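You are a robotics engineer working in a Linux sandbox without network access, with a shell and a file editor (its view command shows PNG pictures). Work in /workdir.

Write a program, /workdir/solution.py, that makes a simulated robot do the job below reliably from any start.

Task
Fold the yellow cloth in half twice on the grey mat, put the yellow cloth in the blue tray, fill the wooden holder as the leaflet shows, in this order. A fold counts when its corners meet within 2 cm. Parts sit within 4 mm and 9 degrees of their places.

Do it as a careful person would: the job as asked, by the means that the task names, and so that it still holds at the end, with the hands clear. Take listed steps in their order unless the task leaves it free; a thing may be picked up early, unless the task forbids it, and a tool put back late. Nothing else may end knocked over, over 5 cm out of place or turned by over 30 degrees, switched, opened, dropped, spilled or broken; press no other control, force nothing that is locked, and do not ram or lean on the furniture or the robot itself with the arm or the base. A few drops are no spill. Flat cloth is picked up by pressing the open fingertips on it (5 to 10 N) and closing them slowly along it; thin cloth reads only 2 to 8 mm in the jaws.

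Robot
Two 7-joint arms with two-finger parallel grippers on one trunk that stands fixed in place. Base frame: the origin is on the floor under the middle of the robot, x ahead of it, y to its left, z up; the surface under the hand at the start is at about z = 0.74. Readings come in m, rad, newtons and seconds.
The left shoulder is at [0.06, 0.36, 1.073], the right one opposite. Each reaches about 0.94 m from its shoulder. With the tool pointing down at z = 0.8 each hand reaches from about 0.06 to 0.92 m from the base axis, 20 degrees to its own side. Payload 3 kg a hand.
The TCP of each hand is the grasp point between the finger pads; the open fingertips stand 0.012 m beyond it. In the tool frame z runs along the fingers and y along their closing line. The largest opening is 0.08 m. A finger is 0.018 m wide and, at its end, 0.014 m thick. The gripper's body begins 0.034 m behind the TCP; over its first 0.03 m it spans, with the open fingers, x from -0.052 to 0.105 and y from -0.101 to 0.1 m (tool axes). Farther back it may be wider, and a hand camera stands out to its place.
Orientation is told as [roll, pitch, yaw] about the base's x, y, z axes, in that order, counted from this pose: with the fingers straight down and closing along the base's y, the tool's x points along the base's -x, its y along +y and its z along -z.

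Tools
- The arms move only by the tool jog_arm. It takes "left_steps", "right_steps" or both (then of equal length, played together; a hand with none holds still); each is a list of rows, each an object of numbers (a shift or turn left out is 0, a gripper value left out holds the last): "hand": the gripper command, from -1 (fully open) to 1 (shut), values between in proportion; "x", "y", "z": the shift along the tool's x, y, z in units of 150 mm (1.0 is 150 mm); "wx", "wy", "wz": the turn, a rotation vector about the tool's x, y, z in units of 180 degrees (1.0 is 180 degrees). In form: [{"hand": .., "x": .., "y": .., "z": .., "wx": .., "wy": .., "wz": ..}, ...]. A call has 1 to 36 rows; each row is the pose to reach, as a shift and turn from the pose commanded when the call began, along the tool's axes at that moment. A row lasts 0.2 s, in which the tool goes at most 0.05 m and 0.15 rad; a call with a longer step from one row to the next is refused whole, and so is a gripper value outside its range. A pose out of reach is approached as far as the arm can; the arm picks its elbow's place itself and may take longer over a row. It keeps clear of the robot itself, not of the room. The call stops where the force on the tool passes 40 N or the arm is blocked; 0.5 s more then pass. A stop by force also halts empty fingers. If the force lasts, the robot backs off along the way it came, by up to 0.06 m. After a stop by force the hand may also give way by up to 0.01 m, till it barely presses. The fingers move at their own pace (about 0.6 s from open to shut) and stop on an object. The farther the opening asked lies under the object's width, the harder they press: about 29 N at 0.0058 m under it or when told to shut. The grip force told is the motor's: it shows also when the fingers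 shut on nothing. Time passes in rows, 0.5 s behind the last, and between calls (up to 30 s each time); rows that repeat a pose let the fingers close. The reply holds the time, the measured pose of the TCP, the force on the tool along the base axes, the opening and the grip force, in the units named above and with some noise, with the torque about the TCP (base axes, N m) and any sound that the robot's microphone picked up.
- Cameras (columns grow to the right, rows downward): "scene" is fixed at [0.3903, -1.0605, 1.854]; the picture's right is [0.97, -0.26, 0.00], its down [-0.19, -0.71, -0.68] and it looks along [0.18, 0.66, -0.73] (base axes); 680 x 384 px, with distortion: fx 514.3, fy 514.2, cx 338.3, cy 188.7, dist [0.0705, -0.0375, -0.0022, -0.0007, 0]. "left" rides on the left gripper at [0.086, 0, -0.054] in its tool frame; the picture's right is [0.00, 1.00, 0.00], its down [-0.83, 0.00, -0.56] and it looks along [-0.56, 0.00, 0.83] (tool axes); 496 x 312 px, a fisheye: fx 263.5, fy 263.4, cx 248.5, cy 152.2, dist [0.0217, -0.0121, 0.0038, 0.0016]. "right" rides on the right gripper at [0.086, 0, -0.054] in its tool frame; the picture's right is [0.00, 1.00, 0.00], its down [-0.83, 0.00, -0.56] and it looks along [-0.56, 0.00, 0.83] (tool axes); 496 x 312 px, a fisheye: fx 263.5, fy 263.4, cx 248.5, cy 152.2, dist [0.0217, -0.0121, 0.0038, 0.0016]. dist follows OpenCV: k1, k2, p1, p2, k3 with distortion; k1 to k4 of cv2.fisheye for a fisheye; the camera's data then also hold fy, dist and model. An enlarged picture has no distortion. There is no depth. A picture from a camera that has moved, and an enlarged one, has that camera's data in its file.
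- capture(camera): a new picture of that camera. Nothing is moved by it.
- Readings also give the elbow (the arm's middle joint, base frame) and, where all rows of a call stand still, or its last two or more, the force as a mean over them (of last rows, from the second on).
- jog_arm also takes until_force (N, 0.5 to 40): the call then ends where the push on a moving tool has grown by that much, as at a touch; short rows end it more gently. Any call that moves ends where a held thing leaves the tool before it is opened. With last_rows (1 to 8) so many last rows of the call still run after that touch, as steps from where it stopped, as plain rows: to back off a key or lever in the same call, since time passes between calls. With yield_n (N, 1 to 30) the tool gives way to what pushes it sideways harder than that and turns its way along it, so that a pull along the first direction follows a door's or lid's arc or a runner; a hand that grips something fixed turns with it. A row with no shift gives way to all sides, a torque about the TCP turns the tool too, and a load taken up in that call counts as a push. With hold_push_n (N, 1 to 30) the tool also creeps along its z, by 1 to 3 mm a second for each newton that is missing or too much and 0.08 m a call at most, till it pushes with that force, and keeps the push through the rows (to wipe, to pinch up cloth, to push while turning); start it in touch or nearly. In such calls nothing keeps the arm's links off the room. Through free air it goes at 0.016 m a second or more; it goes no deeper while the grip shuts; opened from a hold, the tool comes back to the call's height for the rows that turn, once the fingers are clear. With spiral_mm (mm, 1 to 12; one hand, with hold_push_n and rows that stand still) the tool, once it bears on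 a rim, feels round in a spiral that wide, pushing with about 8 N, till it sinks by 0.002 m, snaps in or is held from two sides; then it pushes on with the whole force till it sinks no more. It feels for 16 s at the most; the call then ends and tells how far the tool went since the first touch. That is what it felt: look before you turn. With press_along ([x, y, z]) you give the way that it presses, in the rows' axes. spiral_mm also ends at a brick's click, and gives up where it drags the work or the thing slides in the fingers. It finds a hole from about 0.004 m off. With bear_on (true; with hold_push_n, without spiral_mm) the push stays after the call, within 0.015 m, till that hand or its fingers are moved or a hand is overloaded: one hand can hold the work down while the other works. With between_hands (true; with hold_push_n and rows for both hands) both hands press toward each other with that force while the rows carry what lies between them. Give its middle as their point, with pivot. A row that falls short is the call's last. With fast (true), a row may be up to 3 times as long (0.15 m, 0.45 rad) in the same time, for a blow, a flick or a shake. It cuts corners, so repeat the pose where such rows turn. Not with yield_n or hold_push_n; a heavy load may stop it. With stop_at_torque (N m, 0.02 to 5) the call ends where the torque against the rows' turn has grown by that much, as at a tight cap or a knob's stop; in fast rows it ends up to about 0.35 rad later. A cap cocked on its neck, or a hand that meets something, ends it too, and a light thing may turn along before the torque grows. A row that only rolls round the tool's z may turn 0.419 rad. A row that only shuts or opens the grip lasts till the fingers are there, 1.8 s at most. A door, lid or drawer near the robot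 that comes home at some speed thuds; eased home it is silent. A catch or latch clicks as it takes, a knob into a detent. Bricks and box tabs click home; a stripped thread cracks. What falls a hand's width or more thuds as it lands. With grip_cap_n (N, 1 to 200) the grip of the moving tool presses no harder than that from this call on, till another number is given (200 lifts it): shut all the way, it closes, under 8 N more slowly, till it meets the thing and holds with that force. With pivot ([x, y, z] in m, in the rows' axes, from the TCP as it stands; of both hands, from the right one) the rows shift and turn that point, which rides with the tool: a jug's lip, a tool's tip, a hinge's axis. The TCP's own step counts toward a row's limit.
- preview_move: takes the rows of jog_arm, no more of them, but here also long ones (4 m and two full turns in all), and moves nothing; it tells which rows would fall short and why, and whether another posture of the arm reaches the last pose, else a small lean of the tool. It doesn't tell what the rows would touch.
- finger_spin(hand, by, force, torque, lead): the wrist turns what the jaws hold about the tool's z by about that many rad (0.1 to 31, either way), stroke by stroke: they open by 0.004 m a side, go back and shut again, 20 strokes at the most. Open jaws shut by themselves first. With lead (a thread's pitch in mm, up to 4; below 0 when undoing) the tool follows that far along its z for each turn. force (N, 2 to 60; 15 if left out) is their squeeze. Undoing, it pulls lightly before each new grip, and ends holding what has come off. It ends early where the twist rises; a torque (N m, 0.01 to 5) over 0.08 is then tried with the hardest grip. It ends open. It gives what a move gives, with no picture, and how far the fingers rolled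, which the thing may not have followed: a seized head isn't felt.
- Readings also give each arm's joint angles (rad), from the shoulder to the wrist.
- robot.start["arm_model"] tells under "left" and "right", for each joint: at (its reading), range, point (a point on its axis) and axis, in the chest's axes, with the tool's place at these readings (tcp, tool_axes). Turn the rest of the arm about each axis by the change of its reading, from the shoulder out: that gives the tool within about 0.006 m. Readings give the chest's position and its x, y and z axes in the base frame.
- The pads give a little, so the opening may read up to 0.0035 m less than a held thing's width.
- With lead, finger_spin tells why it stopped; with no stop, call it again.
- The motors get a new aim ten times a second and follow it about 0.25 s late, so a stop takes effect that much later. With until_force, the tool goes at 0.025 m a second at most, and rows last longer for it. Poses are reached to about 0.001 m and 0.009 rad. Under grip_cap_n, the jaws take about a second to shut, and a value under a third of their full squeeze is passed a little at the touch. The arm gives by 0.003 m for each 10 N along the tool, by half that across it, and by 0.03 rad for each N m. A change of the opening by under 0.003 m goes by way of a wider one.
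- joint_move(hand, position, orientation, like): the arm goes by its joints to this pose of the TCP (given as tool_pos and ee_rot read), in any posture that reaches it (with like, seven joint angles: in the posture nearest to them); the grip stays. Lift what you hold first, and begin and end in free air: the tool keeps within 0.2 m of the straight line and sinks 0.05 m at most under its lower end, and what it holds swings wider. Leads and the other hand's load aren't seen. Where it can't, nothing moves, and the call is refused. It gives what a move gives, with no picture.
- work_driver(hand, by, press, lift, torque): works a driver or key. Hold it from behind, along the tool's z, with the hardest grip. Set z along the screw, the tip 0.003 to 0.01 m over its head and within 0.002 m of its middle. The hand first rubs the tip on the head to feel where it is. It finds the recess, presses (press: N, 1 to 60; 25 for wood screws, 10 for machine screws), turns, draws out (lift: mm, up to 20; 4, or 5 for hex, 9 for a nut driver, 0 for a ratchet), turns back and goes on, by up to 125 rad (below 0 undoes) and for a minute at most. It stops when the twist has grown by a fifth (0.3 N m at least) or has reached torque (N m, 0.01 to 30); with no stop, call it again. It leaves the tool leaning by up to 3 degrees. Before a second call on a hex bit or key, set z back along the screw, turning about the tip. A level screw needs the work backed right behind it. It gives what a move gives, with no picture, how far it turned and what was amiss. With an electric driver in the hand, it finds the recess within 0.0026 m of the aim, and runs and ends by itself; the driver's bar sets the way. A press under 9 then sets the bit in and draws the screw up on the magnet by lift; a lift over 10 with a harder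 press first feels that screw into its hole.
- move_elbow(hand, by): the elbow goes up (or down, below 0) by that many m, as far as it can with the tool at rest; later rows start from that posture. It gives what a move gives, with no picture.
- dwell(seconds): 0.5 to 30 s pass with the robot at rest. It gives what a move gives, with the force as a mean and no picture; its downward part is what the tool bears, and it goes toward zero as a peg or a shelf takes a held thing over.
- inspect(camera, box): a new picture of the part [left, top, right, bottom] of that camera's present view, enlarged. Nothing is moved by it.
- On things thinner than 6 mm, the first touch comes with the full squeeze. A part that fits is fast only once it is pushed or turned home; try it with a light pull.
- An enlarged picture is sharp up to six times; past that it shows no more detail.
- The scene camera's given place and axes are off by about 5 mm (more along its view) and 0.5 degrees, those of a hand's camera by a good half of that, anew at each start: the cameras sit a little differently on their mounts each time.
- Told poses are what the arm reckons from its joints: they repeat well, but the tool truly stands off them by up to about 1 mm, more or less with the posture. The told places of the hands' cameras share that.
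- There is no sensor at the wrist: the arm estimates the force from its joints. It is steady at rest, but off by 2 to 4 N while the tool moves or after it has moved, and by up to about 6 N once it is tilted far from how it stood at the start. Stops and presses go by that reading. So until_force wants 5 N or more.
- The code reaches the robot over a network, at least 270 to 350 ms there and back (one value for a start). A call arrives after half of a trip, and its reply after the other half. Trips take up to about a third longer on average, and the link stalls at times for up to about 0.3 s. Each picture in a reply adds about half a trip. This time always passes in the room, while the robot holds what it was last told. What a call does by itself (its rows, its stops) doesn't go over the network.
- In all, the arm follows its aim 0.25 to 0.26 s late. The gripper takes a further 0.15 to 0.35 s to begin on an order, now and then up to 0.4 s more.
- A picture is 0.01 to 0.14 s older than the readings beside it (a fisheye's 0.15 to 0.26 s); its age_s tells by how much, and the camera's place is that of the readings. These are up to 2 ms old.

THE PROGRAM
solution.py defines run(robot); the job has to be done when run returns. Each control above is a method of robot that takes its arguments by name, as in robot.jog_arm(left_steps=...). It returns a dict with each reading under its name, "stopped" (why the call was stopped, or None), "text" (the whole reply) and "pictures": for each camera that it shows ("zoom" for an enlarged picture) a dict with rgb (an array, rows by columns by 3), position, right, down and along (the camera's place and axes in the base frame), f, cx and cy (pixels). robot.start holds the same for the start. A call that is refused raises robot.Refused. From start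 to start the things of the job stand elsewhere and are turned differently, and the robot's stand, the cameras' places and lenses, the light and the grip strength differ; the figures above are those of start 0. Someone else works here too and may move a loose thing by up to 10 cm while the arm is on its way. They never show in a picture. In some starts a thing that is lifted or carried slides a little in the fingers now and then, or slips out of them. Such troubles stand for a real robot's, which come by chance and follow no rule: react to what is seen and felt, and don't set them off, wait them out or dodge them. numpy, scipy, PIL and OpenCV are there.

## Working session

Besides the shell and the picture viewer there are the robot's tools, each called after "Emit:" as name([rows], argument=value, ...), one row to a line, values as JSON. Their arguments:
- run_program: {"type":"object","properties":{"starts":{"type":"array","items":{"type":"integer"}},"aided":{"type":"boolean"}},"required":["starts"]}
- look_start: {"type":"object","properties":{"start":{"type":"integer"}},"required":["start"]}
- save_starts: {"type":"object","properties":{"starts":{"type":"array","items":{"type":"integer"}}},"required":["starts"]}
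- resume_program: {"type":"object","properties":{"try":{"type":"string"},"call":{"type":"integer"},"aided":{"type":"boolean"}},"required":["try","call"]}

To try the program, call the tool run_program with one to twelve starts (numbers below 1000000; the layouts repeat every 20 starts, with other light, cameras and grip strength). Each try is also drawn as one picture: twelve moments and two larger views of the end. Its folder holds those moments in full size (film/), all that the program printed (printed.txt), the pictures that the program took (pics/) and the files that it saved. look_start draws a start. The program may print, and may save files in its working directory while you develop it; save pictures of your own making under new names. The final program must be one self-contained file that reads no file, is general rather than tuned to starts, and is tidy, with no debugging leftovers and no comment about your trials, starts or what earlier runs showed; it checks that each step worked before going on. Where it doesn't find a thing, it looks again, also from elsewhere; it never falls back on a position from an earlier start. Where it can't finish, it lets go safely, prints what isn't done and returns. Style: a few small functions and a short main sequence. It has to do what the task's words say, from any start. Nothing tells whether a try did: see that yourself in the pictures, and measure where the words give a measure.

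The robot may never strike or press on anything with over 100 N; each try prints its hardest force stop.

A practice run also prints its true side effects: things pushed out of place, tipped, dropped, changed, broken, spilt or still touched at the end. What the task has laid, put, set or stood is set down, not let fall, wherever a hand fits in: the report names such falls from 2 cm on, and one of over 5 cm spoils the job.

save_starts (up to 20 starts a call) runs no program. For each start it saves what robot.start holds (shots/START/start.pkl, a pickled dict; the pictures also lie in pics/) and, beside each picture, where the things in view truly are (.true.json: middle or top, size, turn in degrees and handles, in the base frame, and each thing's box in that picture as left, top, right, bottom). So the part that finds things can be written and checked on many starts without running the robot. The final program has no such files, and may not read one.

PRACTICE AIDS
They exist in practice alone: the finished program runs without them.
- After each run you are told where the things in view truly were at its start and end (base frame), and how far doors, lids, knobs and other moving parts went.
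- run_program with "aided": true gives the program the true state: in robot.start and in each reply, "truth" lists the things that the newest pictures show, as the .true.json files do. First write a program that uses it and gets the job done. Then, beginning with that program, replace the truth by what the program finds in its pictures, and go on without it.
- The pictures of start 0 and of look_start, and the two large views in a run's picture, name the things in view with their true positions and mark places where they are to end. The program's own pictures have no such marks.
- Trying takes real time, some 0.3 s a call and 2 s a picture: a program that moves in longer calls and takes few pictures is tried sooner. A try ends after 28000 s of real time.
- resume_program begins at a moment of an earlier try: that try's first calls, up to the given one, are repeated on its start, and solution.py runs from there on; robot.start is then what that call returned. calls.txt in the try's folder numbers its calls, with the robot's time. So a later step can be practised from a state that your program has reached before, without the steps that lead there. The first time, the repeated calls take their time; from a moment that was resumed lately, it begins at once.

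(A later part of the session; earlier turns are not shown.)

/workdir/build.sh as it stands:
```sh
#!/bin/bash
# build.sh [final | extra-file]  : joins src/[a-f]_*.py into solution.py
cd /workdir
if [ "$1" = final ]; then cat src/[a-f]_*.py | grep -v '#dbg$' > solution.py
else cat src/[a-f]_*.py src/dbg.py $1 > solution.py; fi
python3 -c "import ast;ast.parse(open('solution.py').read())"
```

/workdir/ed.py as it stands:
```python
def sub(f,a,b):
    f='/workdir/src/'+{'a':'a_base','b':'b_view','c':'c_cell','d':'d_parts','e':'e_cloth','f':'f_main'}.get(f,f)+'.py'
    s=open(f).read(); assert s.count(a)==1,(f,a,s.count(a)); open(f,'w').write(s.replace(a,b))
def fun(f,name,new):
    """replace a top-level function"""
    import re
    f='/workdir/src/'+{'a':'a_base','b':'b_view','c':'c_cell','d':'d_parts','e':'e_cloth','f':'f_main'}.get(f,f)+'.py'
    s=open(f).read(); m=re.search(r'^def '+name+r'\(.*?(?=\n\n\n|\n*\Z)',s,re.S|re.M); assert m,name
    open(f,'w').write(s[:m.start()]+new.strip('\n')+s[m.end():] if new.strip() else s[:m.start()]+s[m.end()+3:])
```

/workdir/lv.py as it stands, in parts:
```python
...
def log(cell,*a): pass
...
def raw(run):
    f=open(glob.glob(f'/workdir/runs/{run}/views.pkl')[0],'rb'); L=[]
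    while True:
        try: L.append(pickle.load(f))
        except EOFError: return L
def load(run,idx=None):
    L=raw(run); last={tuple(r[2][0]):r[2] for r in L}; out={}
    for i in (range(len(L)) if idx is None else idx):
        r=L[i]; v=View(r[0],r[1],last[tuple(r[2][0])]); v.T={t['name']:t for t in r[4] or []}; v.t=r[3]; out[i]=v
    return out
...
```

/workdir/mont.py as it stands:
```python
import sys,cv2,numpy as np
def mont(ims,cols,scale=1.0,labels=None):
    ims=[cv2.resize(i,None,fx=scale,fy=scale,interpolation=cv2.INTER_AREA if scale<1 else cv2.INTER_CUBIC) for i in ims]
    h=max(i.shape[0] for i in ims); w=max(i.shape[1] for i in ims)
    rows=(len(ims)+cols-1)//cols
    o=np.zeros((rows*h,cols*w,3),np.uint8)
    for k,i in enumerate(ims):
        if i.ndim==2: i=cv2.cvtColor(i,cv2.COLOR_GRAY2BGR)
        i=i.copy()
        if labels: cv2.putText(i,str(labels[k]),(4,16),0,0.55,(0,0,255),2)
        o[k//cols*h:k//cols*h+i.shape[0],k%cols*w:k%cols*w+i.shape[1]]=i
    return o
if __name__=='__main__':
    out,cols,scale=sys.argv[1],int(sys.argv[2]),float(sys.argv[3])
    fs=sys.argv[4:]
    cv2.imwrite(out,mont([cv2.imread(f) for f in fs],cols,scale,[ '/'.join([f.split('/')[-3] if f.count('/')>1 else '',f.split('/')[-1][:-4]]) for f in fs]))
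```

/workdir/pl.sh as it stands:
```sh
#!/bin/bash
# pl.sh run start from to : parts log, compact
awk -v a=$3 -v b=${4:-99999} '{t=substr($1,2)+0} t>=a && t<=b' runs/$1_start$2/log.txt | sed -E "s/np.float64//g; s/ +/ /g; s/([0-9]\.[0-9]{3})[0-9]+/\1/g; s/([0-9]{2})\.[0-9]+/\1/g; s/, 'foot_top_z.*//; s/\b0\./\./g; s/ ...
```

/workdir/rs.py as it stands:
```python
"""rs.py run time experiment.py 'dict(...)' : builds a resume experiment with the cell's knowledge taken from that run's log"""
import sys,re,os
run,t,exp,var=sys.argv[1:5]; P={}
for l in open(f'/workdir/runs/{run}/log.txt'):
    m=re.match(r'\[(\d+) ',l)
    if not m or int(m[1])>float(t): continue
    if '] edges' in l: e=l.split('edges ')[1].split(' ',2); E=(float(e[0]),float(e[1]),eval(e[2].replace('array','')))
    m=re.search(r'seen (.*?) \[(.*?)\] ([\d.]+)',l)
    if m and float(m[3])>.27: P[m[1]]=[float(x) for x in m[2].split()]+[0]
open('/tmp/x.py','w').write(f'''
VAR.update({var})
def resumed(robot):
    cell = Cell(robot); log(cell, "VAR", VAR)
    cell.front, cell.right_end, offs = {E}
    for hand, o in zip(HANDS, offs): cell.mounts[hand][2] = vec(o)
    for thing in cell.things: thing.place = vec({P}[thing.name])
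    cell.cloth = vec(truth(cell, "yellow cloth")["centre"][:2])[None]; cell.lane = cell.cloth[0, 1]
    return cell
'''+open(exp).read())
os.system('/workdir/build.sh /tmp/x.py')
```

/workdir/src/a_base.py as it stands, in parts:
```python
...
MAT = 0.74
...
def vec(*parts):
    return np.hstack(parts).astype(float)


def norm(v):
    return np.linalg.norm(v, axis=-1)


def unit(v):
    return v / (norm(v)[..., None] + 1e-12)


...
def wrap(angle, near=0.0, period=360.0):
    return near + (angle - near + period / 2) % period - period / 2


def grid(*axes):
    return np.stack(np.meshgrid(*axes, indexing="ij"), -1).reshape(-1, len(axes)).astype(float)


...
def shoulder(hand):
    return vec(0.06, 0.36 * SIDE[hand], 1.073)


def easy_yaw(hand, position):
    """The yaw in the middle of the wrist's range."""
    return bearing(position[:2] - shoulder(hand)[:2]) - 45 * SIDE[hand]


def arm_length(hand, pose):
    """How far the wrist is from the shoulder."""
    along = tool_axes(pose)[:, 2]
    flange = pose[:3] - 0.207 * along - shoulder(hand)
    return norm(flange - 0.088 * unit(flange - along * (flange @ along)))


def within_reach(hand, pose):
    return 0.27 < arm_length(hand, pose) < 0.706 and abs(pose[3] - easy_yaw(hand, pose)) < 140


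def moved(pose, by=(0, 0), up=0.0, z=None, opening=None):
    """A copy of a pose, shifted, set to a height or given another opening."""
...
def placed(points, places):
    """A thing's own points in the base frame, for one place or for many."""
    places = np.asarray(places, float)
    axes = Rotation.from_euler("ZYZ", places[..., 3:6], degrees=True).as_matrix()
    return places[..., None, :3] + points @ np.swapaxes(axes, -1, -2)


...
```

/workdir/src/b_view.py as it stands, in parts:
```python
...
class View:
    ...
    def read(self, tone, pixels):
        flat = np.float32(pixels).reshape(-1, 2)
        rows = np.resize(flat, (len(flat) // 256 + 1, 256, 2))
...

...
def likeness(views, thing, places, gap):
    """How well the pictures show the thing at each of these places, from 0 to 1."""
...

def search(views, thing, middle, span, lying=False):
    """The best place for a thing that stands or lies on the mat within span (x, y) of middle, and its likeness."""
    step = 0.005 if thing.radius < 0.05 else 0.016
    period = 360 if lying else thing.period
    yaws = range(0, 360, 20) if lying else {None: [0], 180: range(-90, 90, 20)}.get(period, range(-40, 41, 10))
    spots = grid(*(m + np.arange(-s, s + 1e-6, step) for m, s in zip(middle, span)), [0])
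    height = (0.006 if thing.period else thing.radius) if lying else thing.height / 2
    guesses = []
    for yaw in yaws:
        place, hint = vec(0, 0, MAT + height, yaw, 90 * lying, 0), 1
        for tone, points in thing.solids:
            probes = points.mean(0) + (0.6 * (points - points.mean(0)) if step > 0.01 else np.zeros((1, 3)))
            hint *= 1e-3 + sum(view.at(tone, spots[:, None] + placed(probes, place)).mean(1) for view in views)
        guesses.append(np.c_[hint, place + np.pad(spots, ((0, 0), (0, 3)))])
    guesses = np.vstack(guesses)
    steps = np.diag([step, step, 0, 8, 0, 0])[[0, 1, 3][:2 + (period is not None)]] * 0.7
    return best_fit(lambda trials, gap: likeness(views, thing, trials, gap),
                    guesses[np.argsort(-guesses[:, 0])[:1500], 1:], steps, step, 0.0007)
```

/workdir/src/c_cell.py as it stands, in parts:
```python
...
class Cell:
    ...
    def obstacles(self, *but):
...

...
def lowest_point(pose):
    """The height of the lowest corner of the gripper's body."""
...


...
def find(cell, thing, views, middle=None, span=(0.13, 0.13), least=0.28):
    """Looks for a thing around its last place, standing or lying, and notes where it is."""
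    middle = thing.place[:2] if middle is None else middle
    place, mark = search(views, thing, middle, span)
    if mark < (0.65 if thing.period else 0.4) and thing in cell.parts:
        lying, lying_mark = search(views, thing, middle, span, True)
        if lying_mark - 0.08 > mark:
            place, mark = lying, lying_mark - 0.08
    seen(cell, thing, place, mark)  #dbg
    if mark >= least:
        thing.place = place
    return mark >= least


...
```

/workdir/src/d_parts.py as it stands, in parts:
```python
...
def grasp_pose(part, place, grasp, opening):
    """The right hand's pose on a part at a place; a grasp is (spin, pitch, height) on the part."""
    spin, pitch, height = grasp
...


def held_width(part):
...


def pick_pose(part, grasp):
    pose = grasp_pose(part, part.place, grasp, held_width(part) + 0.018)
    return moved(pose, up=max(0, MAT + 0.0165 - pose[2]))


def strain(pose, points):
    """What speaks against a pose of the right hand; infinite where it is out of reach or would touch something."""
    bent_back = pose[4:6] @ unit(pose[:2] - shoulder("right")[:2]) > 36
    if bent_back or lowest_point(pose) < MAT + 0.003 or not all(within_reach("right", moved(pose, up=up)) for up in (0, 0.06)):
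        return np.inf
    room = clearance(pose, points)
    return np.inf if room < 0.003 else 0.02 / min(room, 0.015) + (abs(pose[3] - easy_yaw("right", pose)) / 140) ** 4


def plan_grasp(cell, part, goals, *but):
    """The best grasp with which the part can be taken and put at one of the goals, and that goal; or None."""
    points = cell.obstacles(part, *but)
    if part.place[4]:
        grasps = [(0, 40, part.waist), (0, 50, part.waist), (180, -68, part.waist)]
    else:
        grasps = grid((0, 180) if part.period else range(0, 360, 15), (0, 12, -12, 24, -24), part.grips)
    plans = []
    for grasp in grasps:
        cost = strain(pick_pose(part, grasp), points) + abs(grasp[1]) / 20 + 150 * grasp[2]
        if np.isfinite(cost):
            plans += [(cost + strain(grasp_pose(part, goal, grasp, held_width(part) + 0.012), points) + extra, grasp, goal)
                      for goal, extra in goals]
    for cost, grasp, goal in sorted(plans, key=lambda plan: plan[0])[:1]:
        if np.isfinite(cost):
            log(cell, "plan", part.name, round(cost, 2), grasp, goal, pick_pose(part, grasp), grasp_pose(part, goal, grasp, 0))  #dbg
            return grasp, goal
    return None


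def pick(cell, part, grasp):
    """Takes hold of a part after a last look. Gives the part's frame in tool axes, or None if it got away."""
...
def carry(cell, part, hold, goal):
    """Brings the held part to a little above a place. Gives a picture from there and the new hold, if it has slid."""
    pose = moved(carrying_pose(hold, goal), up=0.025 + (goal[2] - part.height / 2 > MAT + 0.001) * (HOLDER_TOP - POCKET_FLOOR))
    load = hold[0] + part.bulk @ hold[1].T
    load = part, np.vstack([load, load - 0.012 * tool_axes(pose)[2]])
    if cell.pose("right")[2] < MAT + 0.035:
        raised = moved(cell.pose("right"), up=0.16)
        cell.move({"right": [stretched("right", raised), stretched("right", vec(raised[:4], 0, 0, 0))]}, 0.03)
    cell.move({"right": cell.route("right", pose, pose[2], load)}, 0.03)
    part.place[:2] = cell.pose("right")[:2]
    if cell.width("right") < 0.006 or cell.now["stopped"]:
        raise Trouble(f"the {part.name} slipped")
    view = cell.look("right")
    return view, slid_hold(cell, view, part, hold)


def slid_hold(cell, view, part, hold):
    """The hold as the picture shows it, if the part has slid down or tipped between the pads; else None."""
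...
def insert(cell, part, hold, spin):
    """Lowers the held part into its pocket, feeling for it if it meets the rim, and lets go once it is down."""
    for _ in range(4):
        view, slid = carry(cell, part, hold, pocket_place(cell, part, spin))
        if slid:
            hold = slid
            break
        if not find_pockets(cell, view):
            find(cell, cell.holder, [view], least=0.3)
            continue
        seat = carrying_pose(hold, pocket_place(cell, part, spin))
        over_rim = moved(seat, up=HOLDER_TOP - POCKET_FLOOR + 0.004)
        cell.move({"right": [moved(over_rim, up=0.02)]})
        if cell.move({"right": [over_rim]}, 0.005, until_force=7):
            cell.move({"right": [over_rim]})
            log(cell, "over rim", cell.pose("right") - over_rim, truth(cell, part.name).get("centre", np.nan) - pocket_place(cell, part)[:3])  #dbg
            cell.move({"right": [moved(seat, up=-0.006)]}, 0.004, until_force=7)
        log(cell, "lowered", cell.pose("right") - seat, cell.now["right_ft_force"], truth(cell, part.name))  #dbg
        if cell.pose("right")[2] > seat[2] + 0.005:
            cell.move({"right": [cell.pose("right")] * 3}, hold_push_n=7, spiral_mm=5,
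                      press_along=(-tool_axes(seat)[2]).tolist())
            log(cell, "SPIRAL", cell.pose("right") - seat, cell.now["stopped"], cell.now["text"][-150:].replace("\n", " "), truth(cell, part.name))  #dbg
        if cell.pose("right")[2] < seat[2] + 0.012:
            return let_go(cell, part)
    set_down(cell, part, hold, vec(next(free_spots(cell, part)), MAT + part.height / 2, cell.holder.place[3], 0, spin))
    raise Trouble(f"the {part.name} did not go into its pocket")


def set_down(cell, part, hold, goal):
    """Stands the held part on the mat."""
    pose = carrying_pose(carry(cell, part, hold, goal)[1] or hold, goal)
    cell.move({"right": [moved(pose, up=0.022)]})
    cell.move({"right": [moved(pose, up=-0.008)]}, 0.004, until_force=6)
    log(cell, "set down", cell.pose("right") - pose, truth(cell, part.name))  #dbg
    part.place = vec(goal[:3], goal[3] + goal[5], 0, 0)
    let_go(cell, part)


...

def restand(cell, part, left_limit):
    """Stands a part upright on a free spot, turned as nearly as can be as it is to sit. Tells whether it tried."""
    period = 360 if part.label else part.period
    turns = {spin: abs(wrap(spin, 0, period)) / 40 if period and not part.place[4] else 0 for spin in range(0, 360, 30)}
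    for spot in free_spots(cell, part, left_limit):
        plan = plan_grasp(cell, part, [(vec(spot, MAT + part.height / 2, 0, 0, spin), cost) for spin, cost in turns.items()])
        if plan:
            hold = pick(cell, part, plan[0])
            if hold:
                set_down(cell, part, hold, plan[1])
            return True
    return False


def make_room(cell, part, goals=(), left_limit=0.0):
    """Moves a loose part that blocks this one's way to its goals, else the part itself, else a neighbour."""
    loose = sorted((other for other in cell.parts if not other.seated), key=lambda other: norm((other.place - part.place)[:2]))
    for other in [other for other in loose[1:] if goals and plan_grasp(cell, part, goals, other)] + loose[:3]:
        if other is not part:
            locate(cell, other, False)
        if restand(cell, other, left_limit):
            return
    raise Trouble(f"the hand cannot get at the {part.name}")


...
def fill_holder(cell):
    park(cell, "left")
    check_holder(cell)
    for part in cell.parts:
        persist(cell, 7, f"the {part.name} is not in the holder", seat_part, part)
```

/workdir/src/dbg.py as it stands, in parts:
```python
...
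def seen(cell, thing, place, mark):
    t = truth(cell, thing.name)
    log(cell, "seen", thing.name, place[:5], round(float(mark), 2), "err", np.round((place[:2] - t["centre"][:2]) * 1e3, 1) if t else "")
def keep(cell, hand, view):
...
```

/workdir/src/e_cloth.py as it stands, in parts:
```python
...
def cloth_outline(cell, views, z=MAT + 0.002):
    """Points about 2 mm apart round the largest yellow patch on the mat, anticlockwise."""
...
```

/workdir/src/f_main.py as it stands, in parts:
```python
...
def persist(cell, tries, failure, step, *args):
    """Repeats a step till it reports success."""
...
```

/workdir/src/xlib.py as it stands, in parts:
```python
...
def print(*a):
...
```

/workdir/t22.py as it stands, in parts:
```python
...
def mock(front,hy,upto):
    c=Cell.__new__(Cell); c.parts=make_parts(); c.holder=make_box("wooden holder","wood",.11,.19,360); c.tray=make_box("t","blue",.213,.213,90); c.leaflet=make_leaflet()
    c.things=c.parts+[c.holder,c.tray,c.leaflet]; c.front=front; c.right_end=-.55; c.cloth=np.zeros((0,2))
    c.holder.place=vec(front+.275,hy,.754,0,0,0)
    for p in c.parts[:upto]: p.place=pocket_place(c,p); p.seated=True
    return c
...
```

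```bash
cd /workdir; for s in 2192 2193 2194 2195 2202 2210; do echo == $s; W=150 ./pl.sh 041 $s 25 | grep -v "seen\|gripped\|in hand" | sed 's/{centre: //; s/, yaw:.*tilt:/ tilt/; s/\[\([0-9]*\) v\([0-9]*\)\]/\1v\2/' | awk '/plan/{ if (p==$3) next; p=$3; print $1,$2,$3,$5,$6,$7; next} /set down/{next} {p=""; print}' | cut -c1-110 | tr '\n' '|'; echo; done
```

```text
== 2192
44v8 TOPPLED oil 300 [.557, -.169, .754] tilt 90|46v9 plan oil (0, 50, .08)|81v12 STANDS oil [.586, -.164, .787] tilt 0|96v15 TOPPLED jar 180 [.694, -.511, .769] tilt 0|111v18 TOPPLED stone 225 [.678, -.206, .746] tilt 90|116v20 plan cleaner [60. 0 .095]|144v24 plan oil [60. 0 .078]|223v34 FAILED stone up [.678, -.206, .746] tilt 90|238v37 TOPPLED brush 135 [.591, -.379, .75] tilt 88|240v38 plan brush (0, 50, .064)|275v41 STANDS brush [.597, -.383, .787] tilt 0|
== 2193
42v8 TOPPLED brush 285 [.701, -.392, .75] tilt 88|47v10 plan oil [30. 0 .078]|154v24 FAILED brush up [.701, -.392, .75] tilt 88|173v27 TOPPLED jar 105 [.599, -.207, .769] tilt 0|186v30 TOPPLED cleaner 0 [.75, -.128, .759] tilt 90|191v32 plan stone [. 0 .063]|296v46 FAILED cleaner up [.75, -.128, .759] tilt 90|315v49 TOPPLED oil 120 [.599, -.427, .754] tilt 90|318v50 plan oil (0, 50, .08)|351v53 STANDS oil [.637, -.47, .787] tilt 0|
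== 2194
38v8 TOPPLED stone 60 [.508, -.177, .752] tilt 90|40v9 plan stone (0, 50, .065)|63v10 STOP stopped in row 15 (right hand): the held thing left the tool; the commanded pose is now the measure|63v10 TROUBLE the stone slipped|69v11 STANDS stone [.566, -.184, .752] tilt 90|84v14 TOPPLED brush 150 [.552, -.247, .75] tilt 88|89v16 plan stone [180. 0 .063]|100v18 plan brush (180, -68, .064)|136v21 STANDS brush [.562, -.271, .787] tilt 0|151v24 TOPPLED jar 150 [.621, -.133, .769] tilt 0|166v27 TOPPLED cleaner 345 [.657, -.496, .759] tilt 90|168v28 plan cleaner (180, -68, .064)|205v31 STANDS cleaner [.661, -.518, .79] tilt 0|
== 2195
38v8 TOPPLED oil 60 [.574, -.295, .754] tilt 90|43v10 plan brush [60. 0 .064]|162v24 FAILED oil up [.574, -.295, .754] tilt 90|179v27 TOPPLED stone 255 [.556, -.179, .752] tilt 90|184v29 plan brush [60. 0 .064]|218v34 plan cleaner [75. 0 .095]|306v46 FAILED stone up [.556, -.179, .752] tilt 90|321v49 TOPPLED brush 195 [.713, -.132, .75] tilt 88|325v51 plan cleaner [75. 0 .095]|437v65 FAILED brush up [.713, -.132, .75] tilt 88|467v72 TOPPLED cleaner 195 [.633, -.067, .759] tilt 90|471v73 plan cleaner (180, -68, .064)|506v76 STANDS cleaner [.687, -.048, .79] tilt 0|
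== 2202
52v16 TOPPLED jar 345 [.734, -.429, .769] tilt 0|66v19 TOPPLED oil 315 [.852, -.414, .754] tilt 90|72v21 plan jar [45. 0 .05]|182v35 FAILED oil up [.852, -.414, .754] tilt 90|200v38 TOPPLED cleaner 90 [.671, -.092, .759] tilt 90|202v39 plan cleaner (0, 50, .064)|235v42 STANDS cleaner [.683, -.093, .79] tilt 0|254v45 TOPPLED brush 105 [.641, -.183, .75] tilt 88|259v47 plan cleaner [75. 0 .095]|288v51 plan stone [ 0 24.|381v61 FAILED brush up [.641, -.183, .75] tilt 88|
== 2210
98v23 TOPPLED cleaner 75 [.484, -.199, .759] tilt 90|109v25 plan stone [. 0 .063]|205v39 FAILED cleaner up [.484, -.199, .759] tilt 90|222v42 TOPPLED oil 90 [.421, -.41, .754] tilt 90|225v43 plan oil (0, 50, .08)|256v46 STANDS oil [.551, -.486, .787] tilt 0|275v49 TOPPLED brush 300 [.569, -.387, .75] tilt 88|280v51 plan jar [. 0 .05]|307v55 plan oil [30. 0 .078]|333v59 plan jar [15. 0 .05]|383v65 FAILED brush up [.569, -.387, .75] tilt 88|
```

```bash
cd /workdir && cat > t24.py <<'E'
from t22 import *
import re
def state(run,t):
    P={}
    for l in open(f'runs/{run}/log.txt'):
        m=re.match(r'\[(\d+) ',l)
        if not m or int(m[1])>t: continue
        if '] edges' in l: e=l.split('edges ')[1].split(' ',2)
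        m=re.search(r'seen (.*?) \[(.*?)\] ([\d.]+)',l)
        if m and float(m[3])>.4: P[m[1]]=[float(x) for x in m[2].split()]+[0]
        elif m and float(m[3])>.27: P.setdefault(m[1],[float(x) for x in m[2].split()]+[0])
    c=mock(float(e[0]),0,0); c.right_end=float(e[1])
    for th in c.things: th.place=vec(P[th.name])
    return c
CASES=[('2192',111,3),('2193',42,4),('2193',186,1),('2195',38,0),('2195',179,3),('2195',321,4),('2202',66,0),('2202',254,4),('2210',98,1),('2210',275,4)]
if __name__=='__main__':
  for s,t,k in CASES:
    c=state('041_start'+s,t); p=c.parts[k]; row=[]
    for g in [(0,50,p.waist),(180,-68,p.waist),(0,90,p.height/2),(180,-90,p.height/2)]:
        pose=pick_pose(p,g); row.append(f"yaw {pose[3]-easy_yaw('right',pose):.0f} L {arm_length('right',pose):.2f} free {strain(pose,np.zeros((1,3)))<99:d} hold {strain(pose,c.obstacles(*c.parts))<99:d} all {strain(pose,c.obstacles(p))<99:d}")
    print(s,p.name[:6],' | '.join(row))
E
python3 t24.py; W=150 ./pl.sh 041 2194 36 70;  python3 lv.py 3 041/2194:9,10,11
```

```text
[36 v7] seen stone [ .515 -.178 .746 248 90. ] .32 err [ 7.3 -1.6]
[38 v8] seen stone [ .508 -.177 .746 249 90. ] .33 err [ .9 -.5]
[38 v8] TOPPLED stone 60 {centre: [.508, -.177, .752], yaw: 159, tilt: 90
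[40 v9] seen stone [ .509 -.177 .746 69 90. ] .33 err [ 1.2 -.5]
[40 v9] plan stone 15 (0, 50, .065) [ .54 -.178 .777 0 0 330. ] [ .519 -.151 .756 69 -14 -37 .045 ] [ .54 -.178 .805 -30. 43 -25. 0 ]
[54 v10] gripped .011 [-.000 .000 -.000 -.422 -.548 -.332 -.045 ] {centre: [.509, -.177, .752], yaw: -24, tilt: 90
[63 v10] STOP stopped in row 15 (right hand): the held thing left the tool; the commanded pose is now the measured one
[63 v10] TROUBLE the stone slipped
[69 v11] seen stone [ .542 -.187 .777 -68 0 ] .31 err [-23 -3.8]
[69 v11] STANDS stone {centre: [.566, -.184, .752], yaw: -80, tilt: 90Traceback (most recent call last):
  File "/workdir/t24.py", line 18, in <module>
    c=state('041_start'+s,t); p=c.parts[k]; row=[]
  File "/workdir/t24.py", line 13, in state
    for th in c.things: th.place=vec(P[th.name])
                                     ~^^^^^^^^^
KeyError: 't'
```

View /workdir/v/a.png

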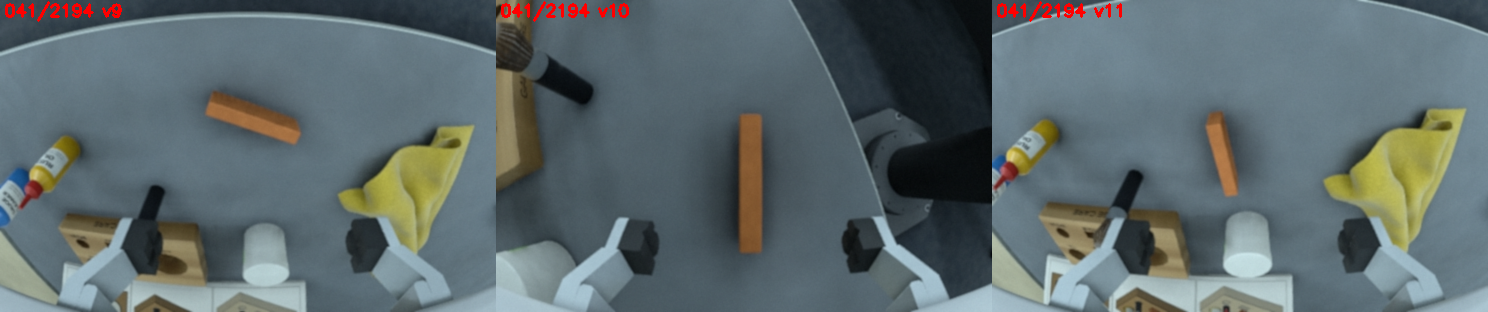

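```bash
cd /workdir && sed -i 's/make_box("t"/make_box("blue tray"/' t22.py && python3 t24.py
```

```text
2192 deburr yaw 170 L 0.47 free 0 hold 0 all 0 | yaw -10 L 0.49 free 1 hold 0 all 0 | yaw 169 L 0.56 free 0 hold 0 all 0 | yaw -11 L 0.56 free 1 hold 0 all 0
2193 dustin yaw -117 L 0.63 free 1 hold 1 all 0 | yaw 63 L 0.60 free 1 hold 1 all 0 | yaw -118 L 0.56 free 1 hold 0 all 0 | yaw 62 L 0.56 free 1 hold 0 all 0
2193 cleane yaw -65 L 0.80 free 0 hold 0 all 0 | yaw 115 L 0.74 free 0 hold 0 all 0 | yaw -66 L 0.65 free 1 hold 1 all 1 | yaw 114 L 0.65 free 1 hold 1 all 1
2195 oil bo yaw 3 L 0.57 free 1 hold 0 all 0 | yaw -177 L 0.52 free 0 hold 0 all 0 | yaw 6 L 0.44 free 1 hold 1 all 0 | yaw -174 L 0.44 free 0 hold 0 all 0
2195 deburr yaw -52 L 0.39 free 0 hold 0 all 0 | yaw 128 L 0.40 free 0 hold 0 all 0 | yaw -52 L 0.40 free 0 hold 0 all 0 | yaw 128 L 0.40 free 0 hold 0 all 0
2195 dustin yaw 130 L 0.52 free 0 hold 0 all 0 | yaw -50 L 0.54 free 1 hold 1 all 0 | yaw 130 L 0.61 free 1 hold 1 all 0 | yaw -50 L 0.61 free 1 hold 1 all 0
2202 oil bo yaw -44 L 0.57 free 0 hold 0 all 0 | yaw 136 L 0.59 free 0 hold 0 all 0 | yaw -44 L 0.58 free 0 hold 0 all 0 | yaw 136 L 0.58 free 0 hold 0 all 0
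2202 dustin yaw 38 L 0.57 free 1 hold 1 all 0 | yaw -142 L 0.55 free 0 hold 0 all 0 | yaw 39 L 0.53 free 1 hold 1 all 0 | yaw -141 L 0.53 free 0 hold 0 all 0
2210 cleane yaw 9 L 0.49 free 1 hold 1 all 0 | yaw -171 L 0.44 free 0 hold 0 all 0 | yaw 10 L 0.38 free 1 hold 1 all 1 | yaw -170 L 0.38 free 0 hold 0 all 0
2210 dustin yaw -97 L 0.55 free 1 hold 0 all 0 | yaw 83 L 0.50 free 1 hold 0 all 0 | yaw -98 L 0.44 free 1 hold 0 all 0 | yaw 82 L 0.44 free 1 hold 0 all 0
```

```bash
cd /workdir && cat > p1.py <<'E'
from ed import *
sub('b','''def search(views, thing, middle, span, lying=False):
    """The best place for a thing that stands or lies on the mat within span (x, y) of middle, and its likeness."""''','''def search(views, thing, middle, span, tip=0, spin=0):
    """The best place for a thing that stands or lies on the mat within span (x, y) of middle, and its likeness."""''')
sub('b','''    period = 360 if lying else thing.period
    yaws = range(0, 360, 20) if lying else''','''    period = 360 if tip else thing.period
    yaws = range(0, 360, 20) if tip else''')
sub('b','''    height = (0.006 if thing.period else thing.radius) if lying else thing.height / 2
''','''    height = -min(placed(points, vec(0, 0, 0, 0, tip, spin))[:, 2].min() for _, points in thing.solids)
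''')
sub('b','yaw, 90 * lying, 0), 1','yaw, tip, spin), 1')
sub('c','''    if mark < (0.65 if thing.period else 0.4) and thing in cell.parts:
        lying, lying_mark = search(views, thing, middle, span, True)
        if lying_mark - 0.08 > mark:
            place, mark = lying, lying_mark - 0.08
''','''    if thing in cell.parts and mark < (0.65 if thing.period else 0.4):
        for spin in (0, 90) if thing.period else [0]:
            lying, lying_mark = search(views, thing, middle, span, 90, spin)
            if lying_mark - 0.08 > mark:
                place, mark = lying, lying_mark - 0.08
''')
fun('d','pick_pose','''
def pick_pose(part, place, grasp):
    pose = grasp_pose(part, place, grasp, held_width(part) + 0.018)
    return moved(pose, up=max(0, MAT + 0.0165 - pose[2]))


def grasps_on(part):
    """Ways to take a part as it is. On a lying one the first three lean so that it can be stood up."""
    if not part.place[4]:
        return grid((0, 180) if part.period else range(0, 360, 15), (0, 12, -12, 24, -24), part.grips)
    upright = [(spin, 90 - spin, share * part.height) for spin in (0, 180) for share in (0.15, 0.4, 0.6, 0.85)]
    return np.array([(0, 50, part.waist), (0, 40, part.waist), (180, -68, part.waist)] + upright) - (part.place[5], 0, 0)
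''')
sub('d','''    if part.place[4]:
        grasps = [(0, 40, part.waist), (0, 50, part.waist), (180, -68, part.waist)]
    else:
        grasps = grid((0, 180) if part.period else range(0, 360, 15), (0, 12, -12, 24, -24), part.grips)
    plans = []
    for grasp in grasps:
''','''    plans = []
    for grasp in grasps_on(part):
''')
sub('d','150 * grasp[2]','150 * abs(grasp[2] - 0.45 * part.height)')
s=open('src/d_parts.py').read().replace('pick_pose(part, grasp)','pick_pose(part, part.place, grasp)'); open('src/d_parts.py','w').write(s)
sub('d','''    bent_back = pose[4:6] @ unit(pose[:2] - shoulder("right")[:2]) > 36
    if bent_back or lowest_point(pose) < MAT + 0.003 or not all(within_reach("right", moved(pose, up=up)) for up in (0, 0.06)):
''','''    too_low = norm(pose[4:6]) > 70 or lowest_point(pose) < MAT + 0.003
    bent_back = pose[4:6] @ unit(pose[:2] - shoulder("right")[:2]) > 36
    if too_low or bent_back or not all(within_reach("right", moved(pose, up=up)) for up in (0, 0.06)):
''')
sub('d','return view, slid_hold(cell, view, part, hold)','return view, None if goal[4] else slid_hold(cell, view, part, hold)')
sub('d','part.place = vec(goal[:3], goal[3] + goal[5], 0, 0)','part.place = goal.copy()')
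fun('d','free_spots','''
def free_spots(cell, part, left_limit=0.1):
    """Good spots on the mat, the best first: right of the limit, in easy reach and with room around them."""
    spots = grid(cell.front + np.arange(0.06, 0.33, 0.01), np.arange(cell.right_end + 0.06, 0.1, 0.01))
    room = cKDTree(np.vstack([cell.obstacles(part)[:, :2], cell.cloth])).query(spots)[0] - part.radius
    for other in cell.parts:
        if other.place[4] and other is not part:
            room = np.minimum(room, norm(spots - other.place[:2]) - 0.11)
    if len(cell.cloth) > 2:
        room -= [cv2.pointPolygonTest(np.float32(cell.cloth), tuple(spot), False) > 0 for spot in spots]
    inland = np.minimum(spots[:, 0] - cell.front, spots[:, 1] - cell.right_end)
    excess = np.maximum(spots[:, 1] + part.radius - left_limit, norm(spots - shoulder("right")[:2]) - 0.76).clip(0)
    marks = room.clip(max=0.06) + 0.2 * inland.clip(max=0.11) - 0.05 * norm(spots - part.place[:2]) - 9 * excess
    fair = marks.max() - 0.025
    while marks.max() > fair:
        best = spots[marks.argmax()]
        marks -= norm(spots - best) < 0.05
        yield best
''')
fun('d','restand','''
def restand(cell, part, left_limit):
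    """Stands a part on a free spot, turned about as it is to sit, or else lays it where it can be stood up."""
    period = 360 if part.label else part.period
    turns = {spin: abs(wrap(spin, 0, period)) / 40 if period and not part.place[4] else 0 for spin in range(0, 360, 30)}
    choices = [[(vec(spot, MAT + part.height / 2, 0, 0, spin), cost) for spin, cost in turns.items()]
               for spot in free_spots(cell, part, 0.1 if part.place[4] else left_limit)]
    if part.place[4]:
        points = cell.obstacles(part)
        places = [vec(spot, part.place[2], yaw, part.place[4:]) for spot in free_spots(cell, part) for yaw in range(0, 360, 30)]
        choices.append([(place, 3 * strain(pick_pose(part, place, grasps_on(part)[0]), points)) for place in places])
    for goals in choices:
        plan = plan_grasp(cell, part, goals)
        if plan:
            hold = pick(cell, part, plan[0])
            if hold:
                set_down(cell, part, hold, plan[1])
            return True
    return False
''')
sub('d','goals=(), left_limit=0.0','goals=(), left_limit=0.1')
sub('d','persist(cell, 7,','persist(cell, 10,')
sub('d','''                      for goal, extra in goals]''','''                      for goal, extra in goals if np.isfinite(extra)]''')
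sub('dbg','thing.name, place[:5], round','thing.name, place[:6], round')
E
PYTHONPATH=. python3 p1.py; sed -i 's/m\[2\].split()\]+\[0\]/(m[2].split()+[0])[:6]]/g' rs.py t24.py; cat > t25.py <<'E'
from t24 import *
import lv
for s,t,k in CASES:
    c=state('041_start'+s,t); p=c.parts[k]; R=raw('041_start'+s); i=max(i for i,r in enumerate(R) if r[3]<t+.6); v=load('041_start'+s,[i])[i]
    find(c,p,[v]); c.cloth=cloth_outline(c,list(load('041_start'+s,[2,3,4,5]).values())); out=[]
    lv.locate=lambda *a:None; lv.pick=lambda c,p,g:(out.append(g.round(3).tolist()),1)
    def sd(c,q,h,g): q.place=g.copy(); out.append((q.name[:4],g[[0,1,3,4]].round(2).tolist()))
    lv.set_down=sd; t0=time.time()
    try:
        for _ in range(7):
            if p.place[4]: make_room(c,p)
    except Trouble as e: out.append(str(e))
    print(s,p.name[:6],'OK' if not p.place[4] else 'NO',round(time.time()-t0,1),len(out)//2,out[-4:])
E
python3 t25.py
```

```text
2192 deburr OK 1.6 3 [[0.0, 90.0, 0.064], ('debu', [0.73, -0.15, 90.0, 90.0]), [0.0, 50.0, 0.065], ('debu', [0.73, -0.15, 0.0, 0.0])]
2193 dustin OK 0.4 2 [[180.0, -90.0, 0.014], ('dust', [0.75, -0.5, 90.0, 90.0]), [0.0, 50.0, 0.064], ('dust', [0.75, -0.48, 0.0, 0.0])]
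2193 cleane OK 0.4 2 [[0.0, 90.0, 0.04], ('clea', [0.72, -0.11, 90.0, 90.0]), [0.0, 50.0, 0.064], ('clea', [0.72, -0.11, 0.0, 0.0])]
2195 oil bo OK 0.6 2 [[0.0, 90.0, 0.038], ('oil ', [0.55, -0.39, 30.0, 90.0]), [0.0, 50.0, 0.08], ('oil ', [0.59, -0.39, 0.0, 0.0])]
2195 deburr OK 1.6 3 [[90.0, -90.0, 0.03], ('debu', [0.57, -0.07, 150.0, 90.0]), [-90.0, 50.0, 0.065], ('debu', [0.59, -0.08, 0.0, 0.0])]
2195 dustin OK 1.4 3 [[0.0, 90.0, 0.038], ('dust', [0.71, -0.12, 90.0, 90.0]), [0.0, 50.0, 0.064], ('dust', [0.71, -0.12, 0.0, 0.0])]
2202 oil bo OK 2.0 3 [[0.0, 90.0, 0.014], ('oil ', [0.69, -0.02, 150.0, 90.0]), [0.0, 50.0, 0.08], ('oil ', [0.69, -0.02, 0.0, 0.0])]
2202 dustin OK 2.0 4 [[0.0, 90.0, 0.038], ('dust', [0.63, -0.22, 60.0, 90.0]), [0.0, 50.0, 0.064], ('dust', [0.68, -0.22, 0.0, 0.0])]
2210 cleane OK 0.6 2 [[0.0, 90.0, 0.04], ('clea', [0.44, -0.2, 90.0, 90.0]), [0.0, 50.0, 0.064], ('clea', [0.49, -0.22, 0.0, 0.0])]
2210 dustin OK 1.3 3 [[0.0, 90.0, 0.014], ('dust', [0.44, -0.42, 60.0, 90.0]), [0.0, 50.0, 0.064], ('dust', [0.49, -0.42, 0.0, 0.0])]
```

```bash
cd /workdir && ./build.sh
```

```text
(no output)
```

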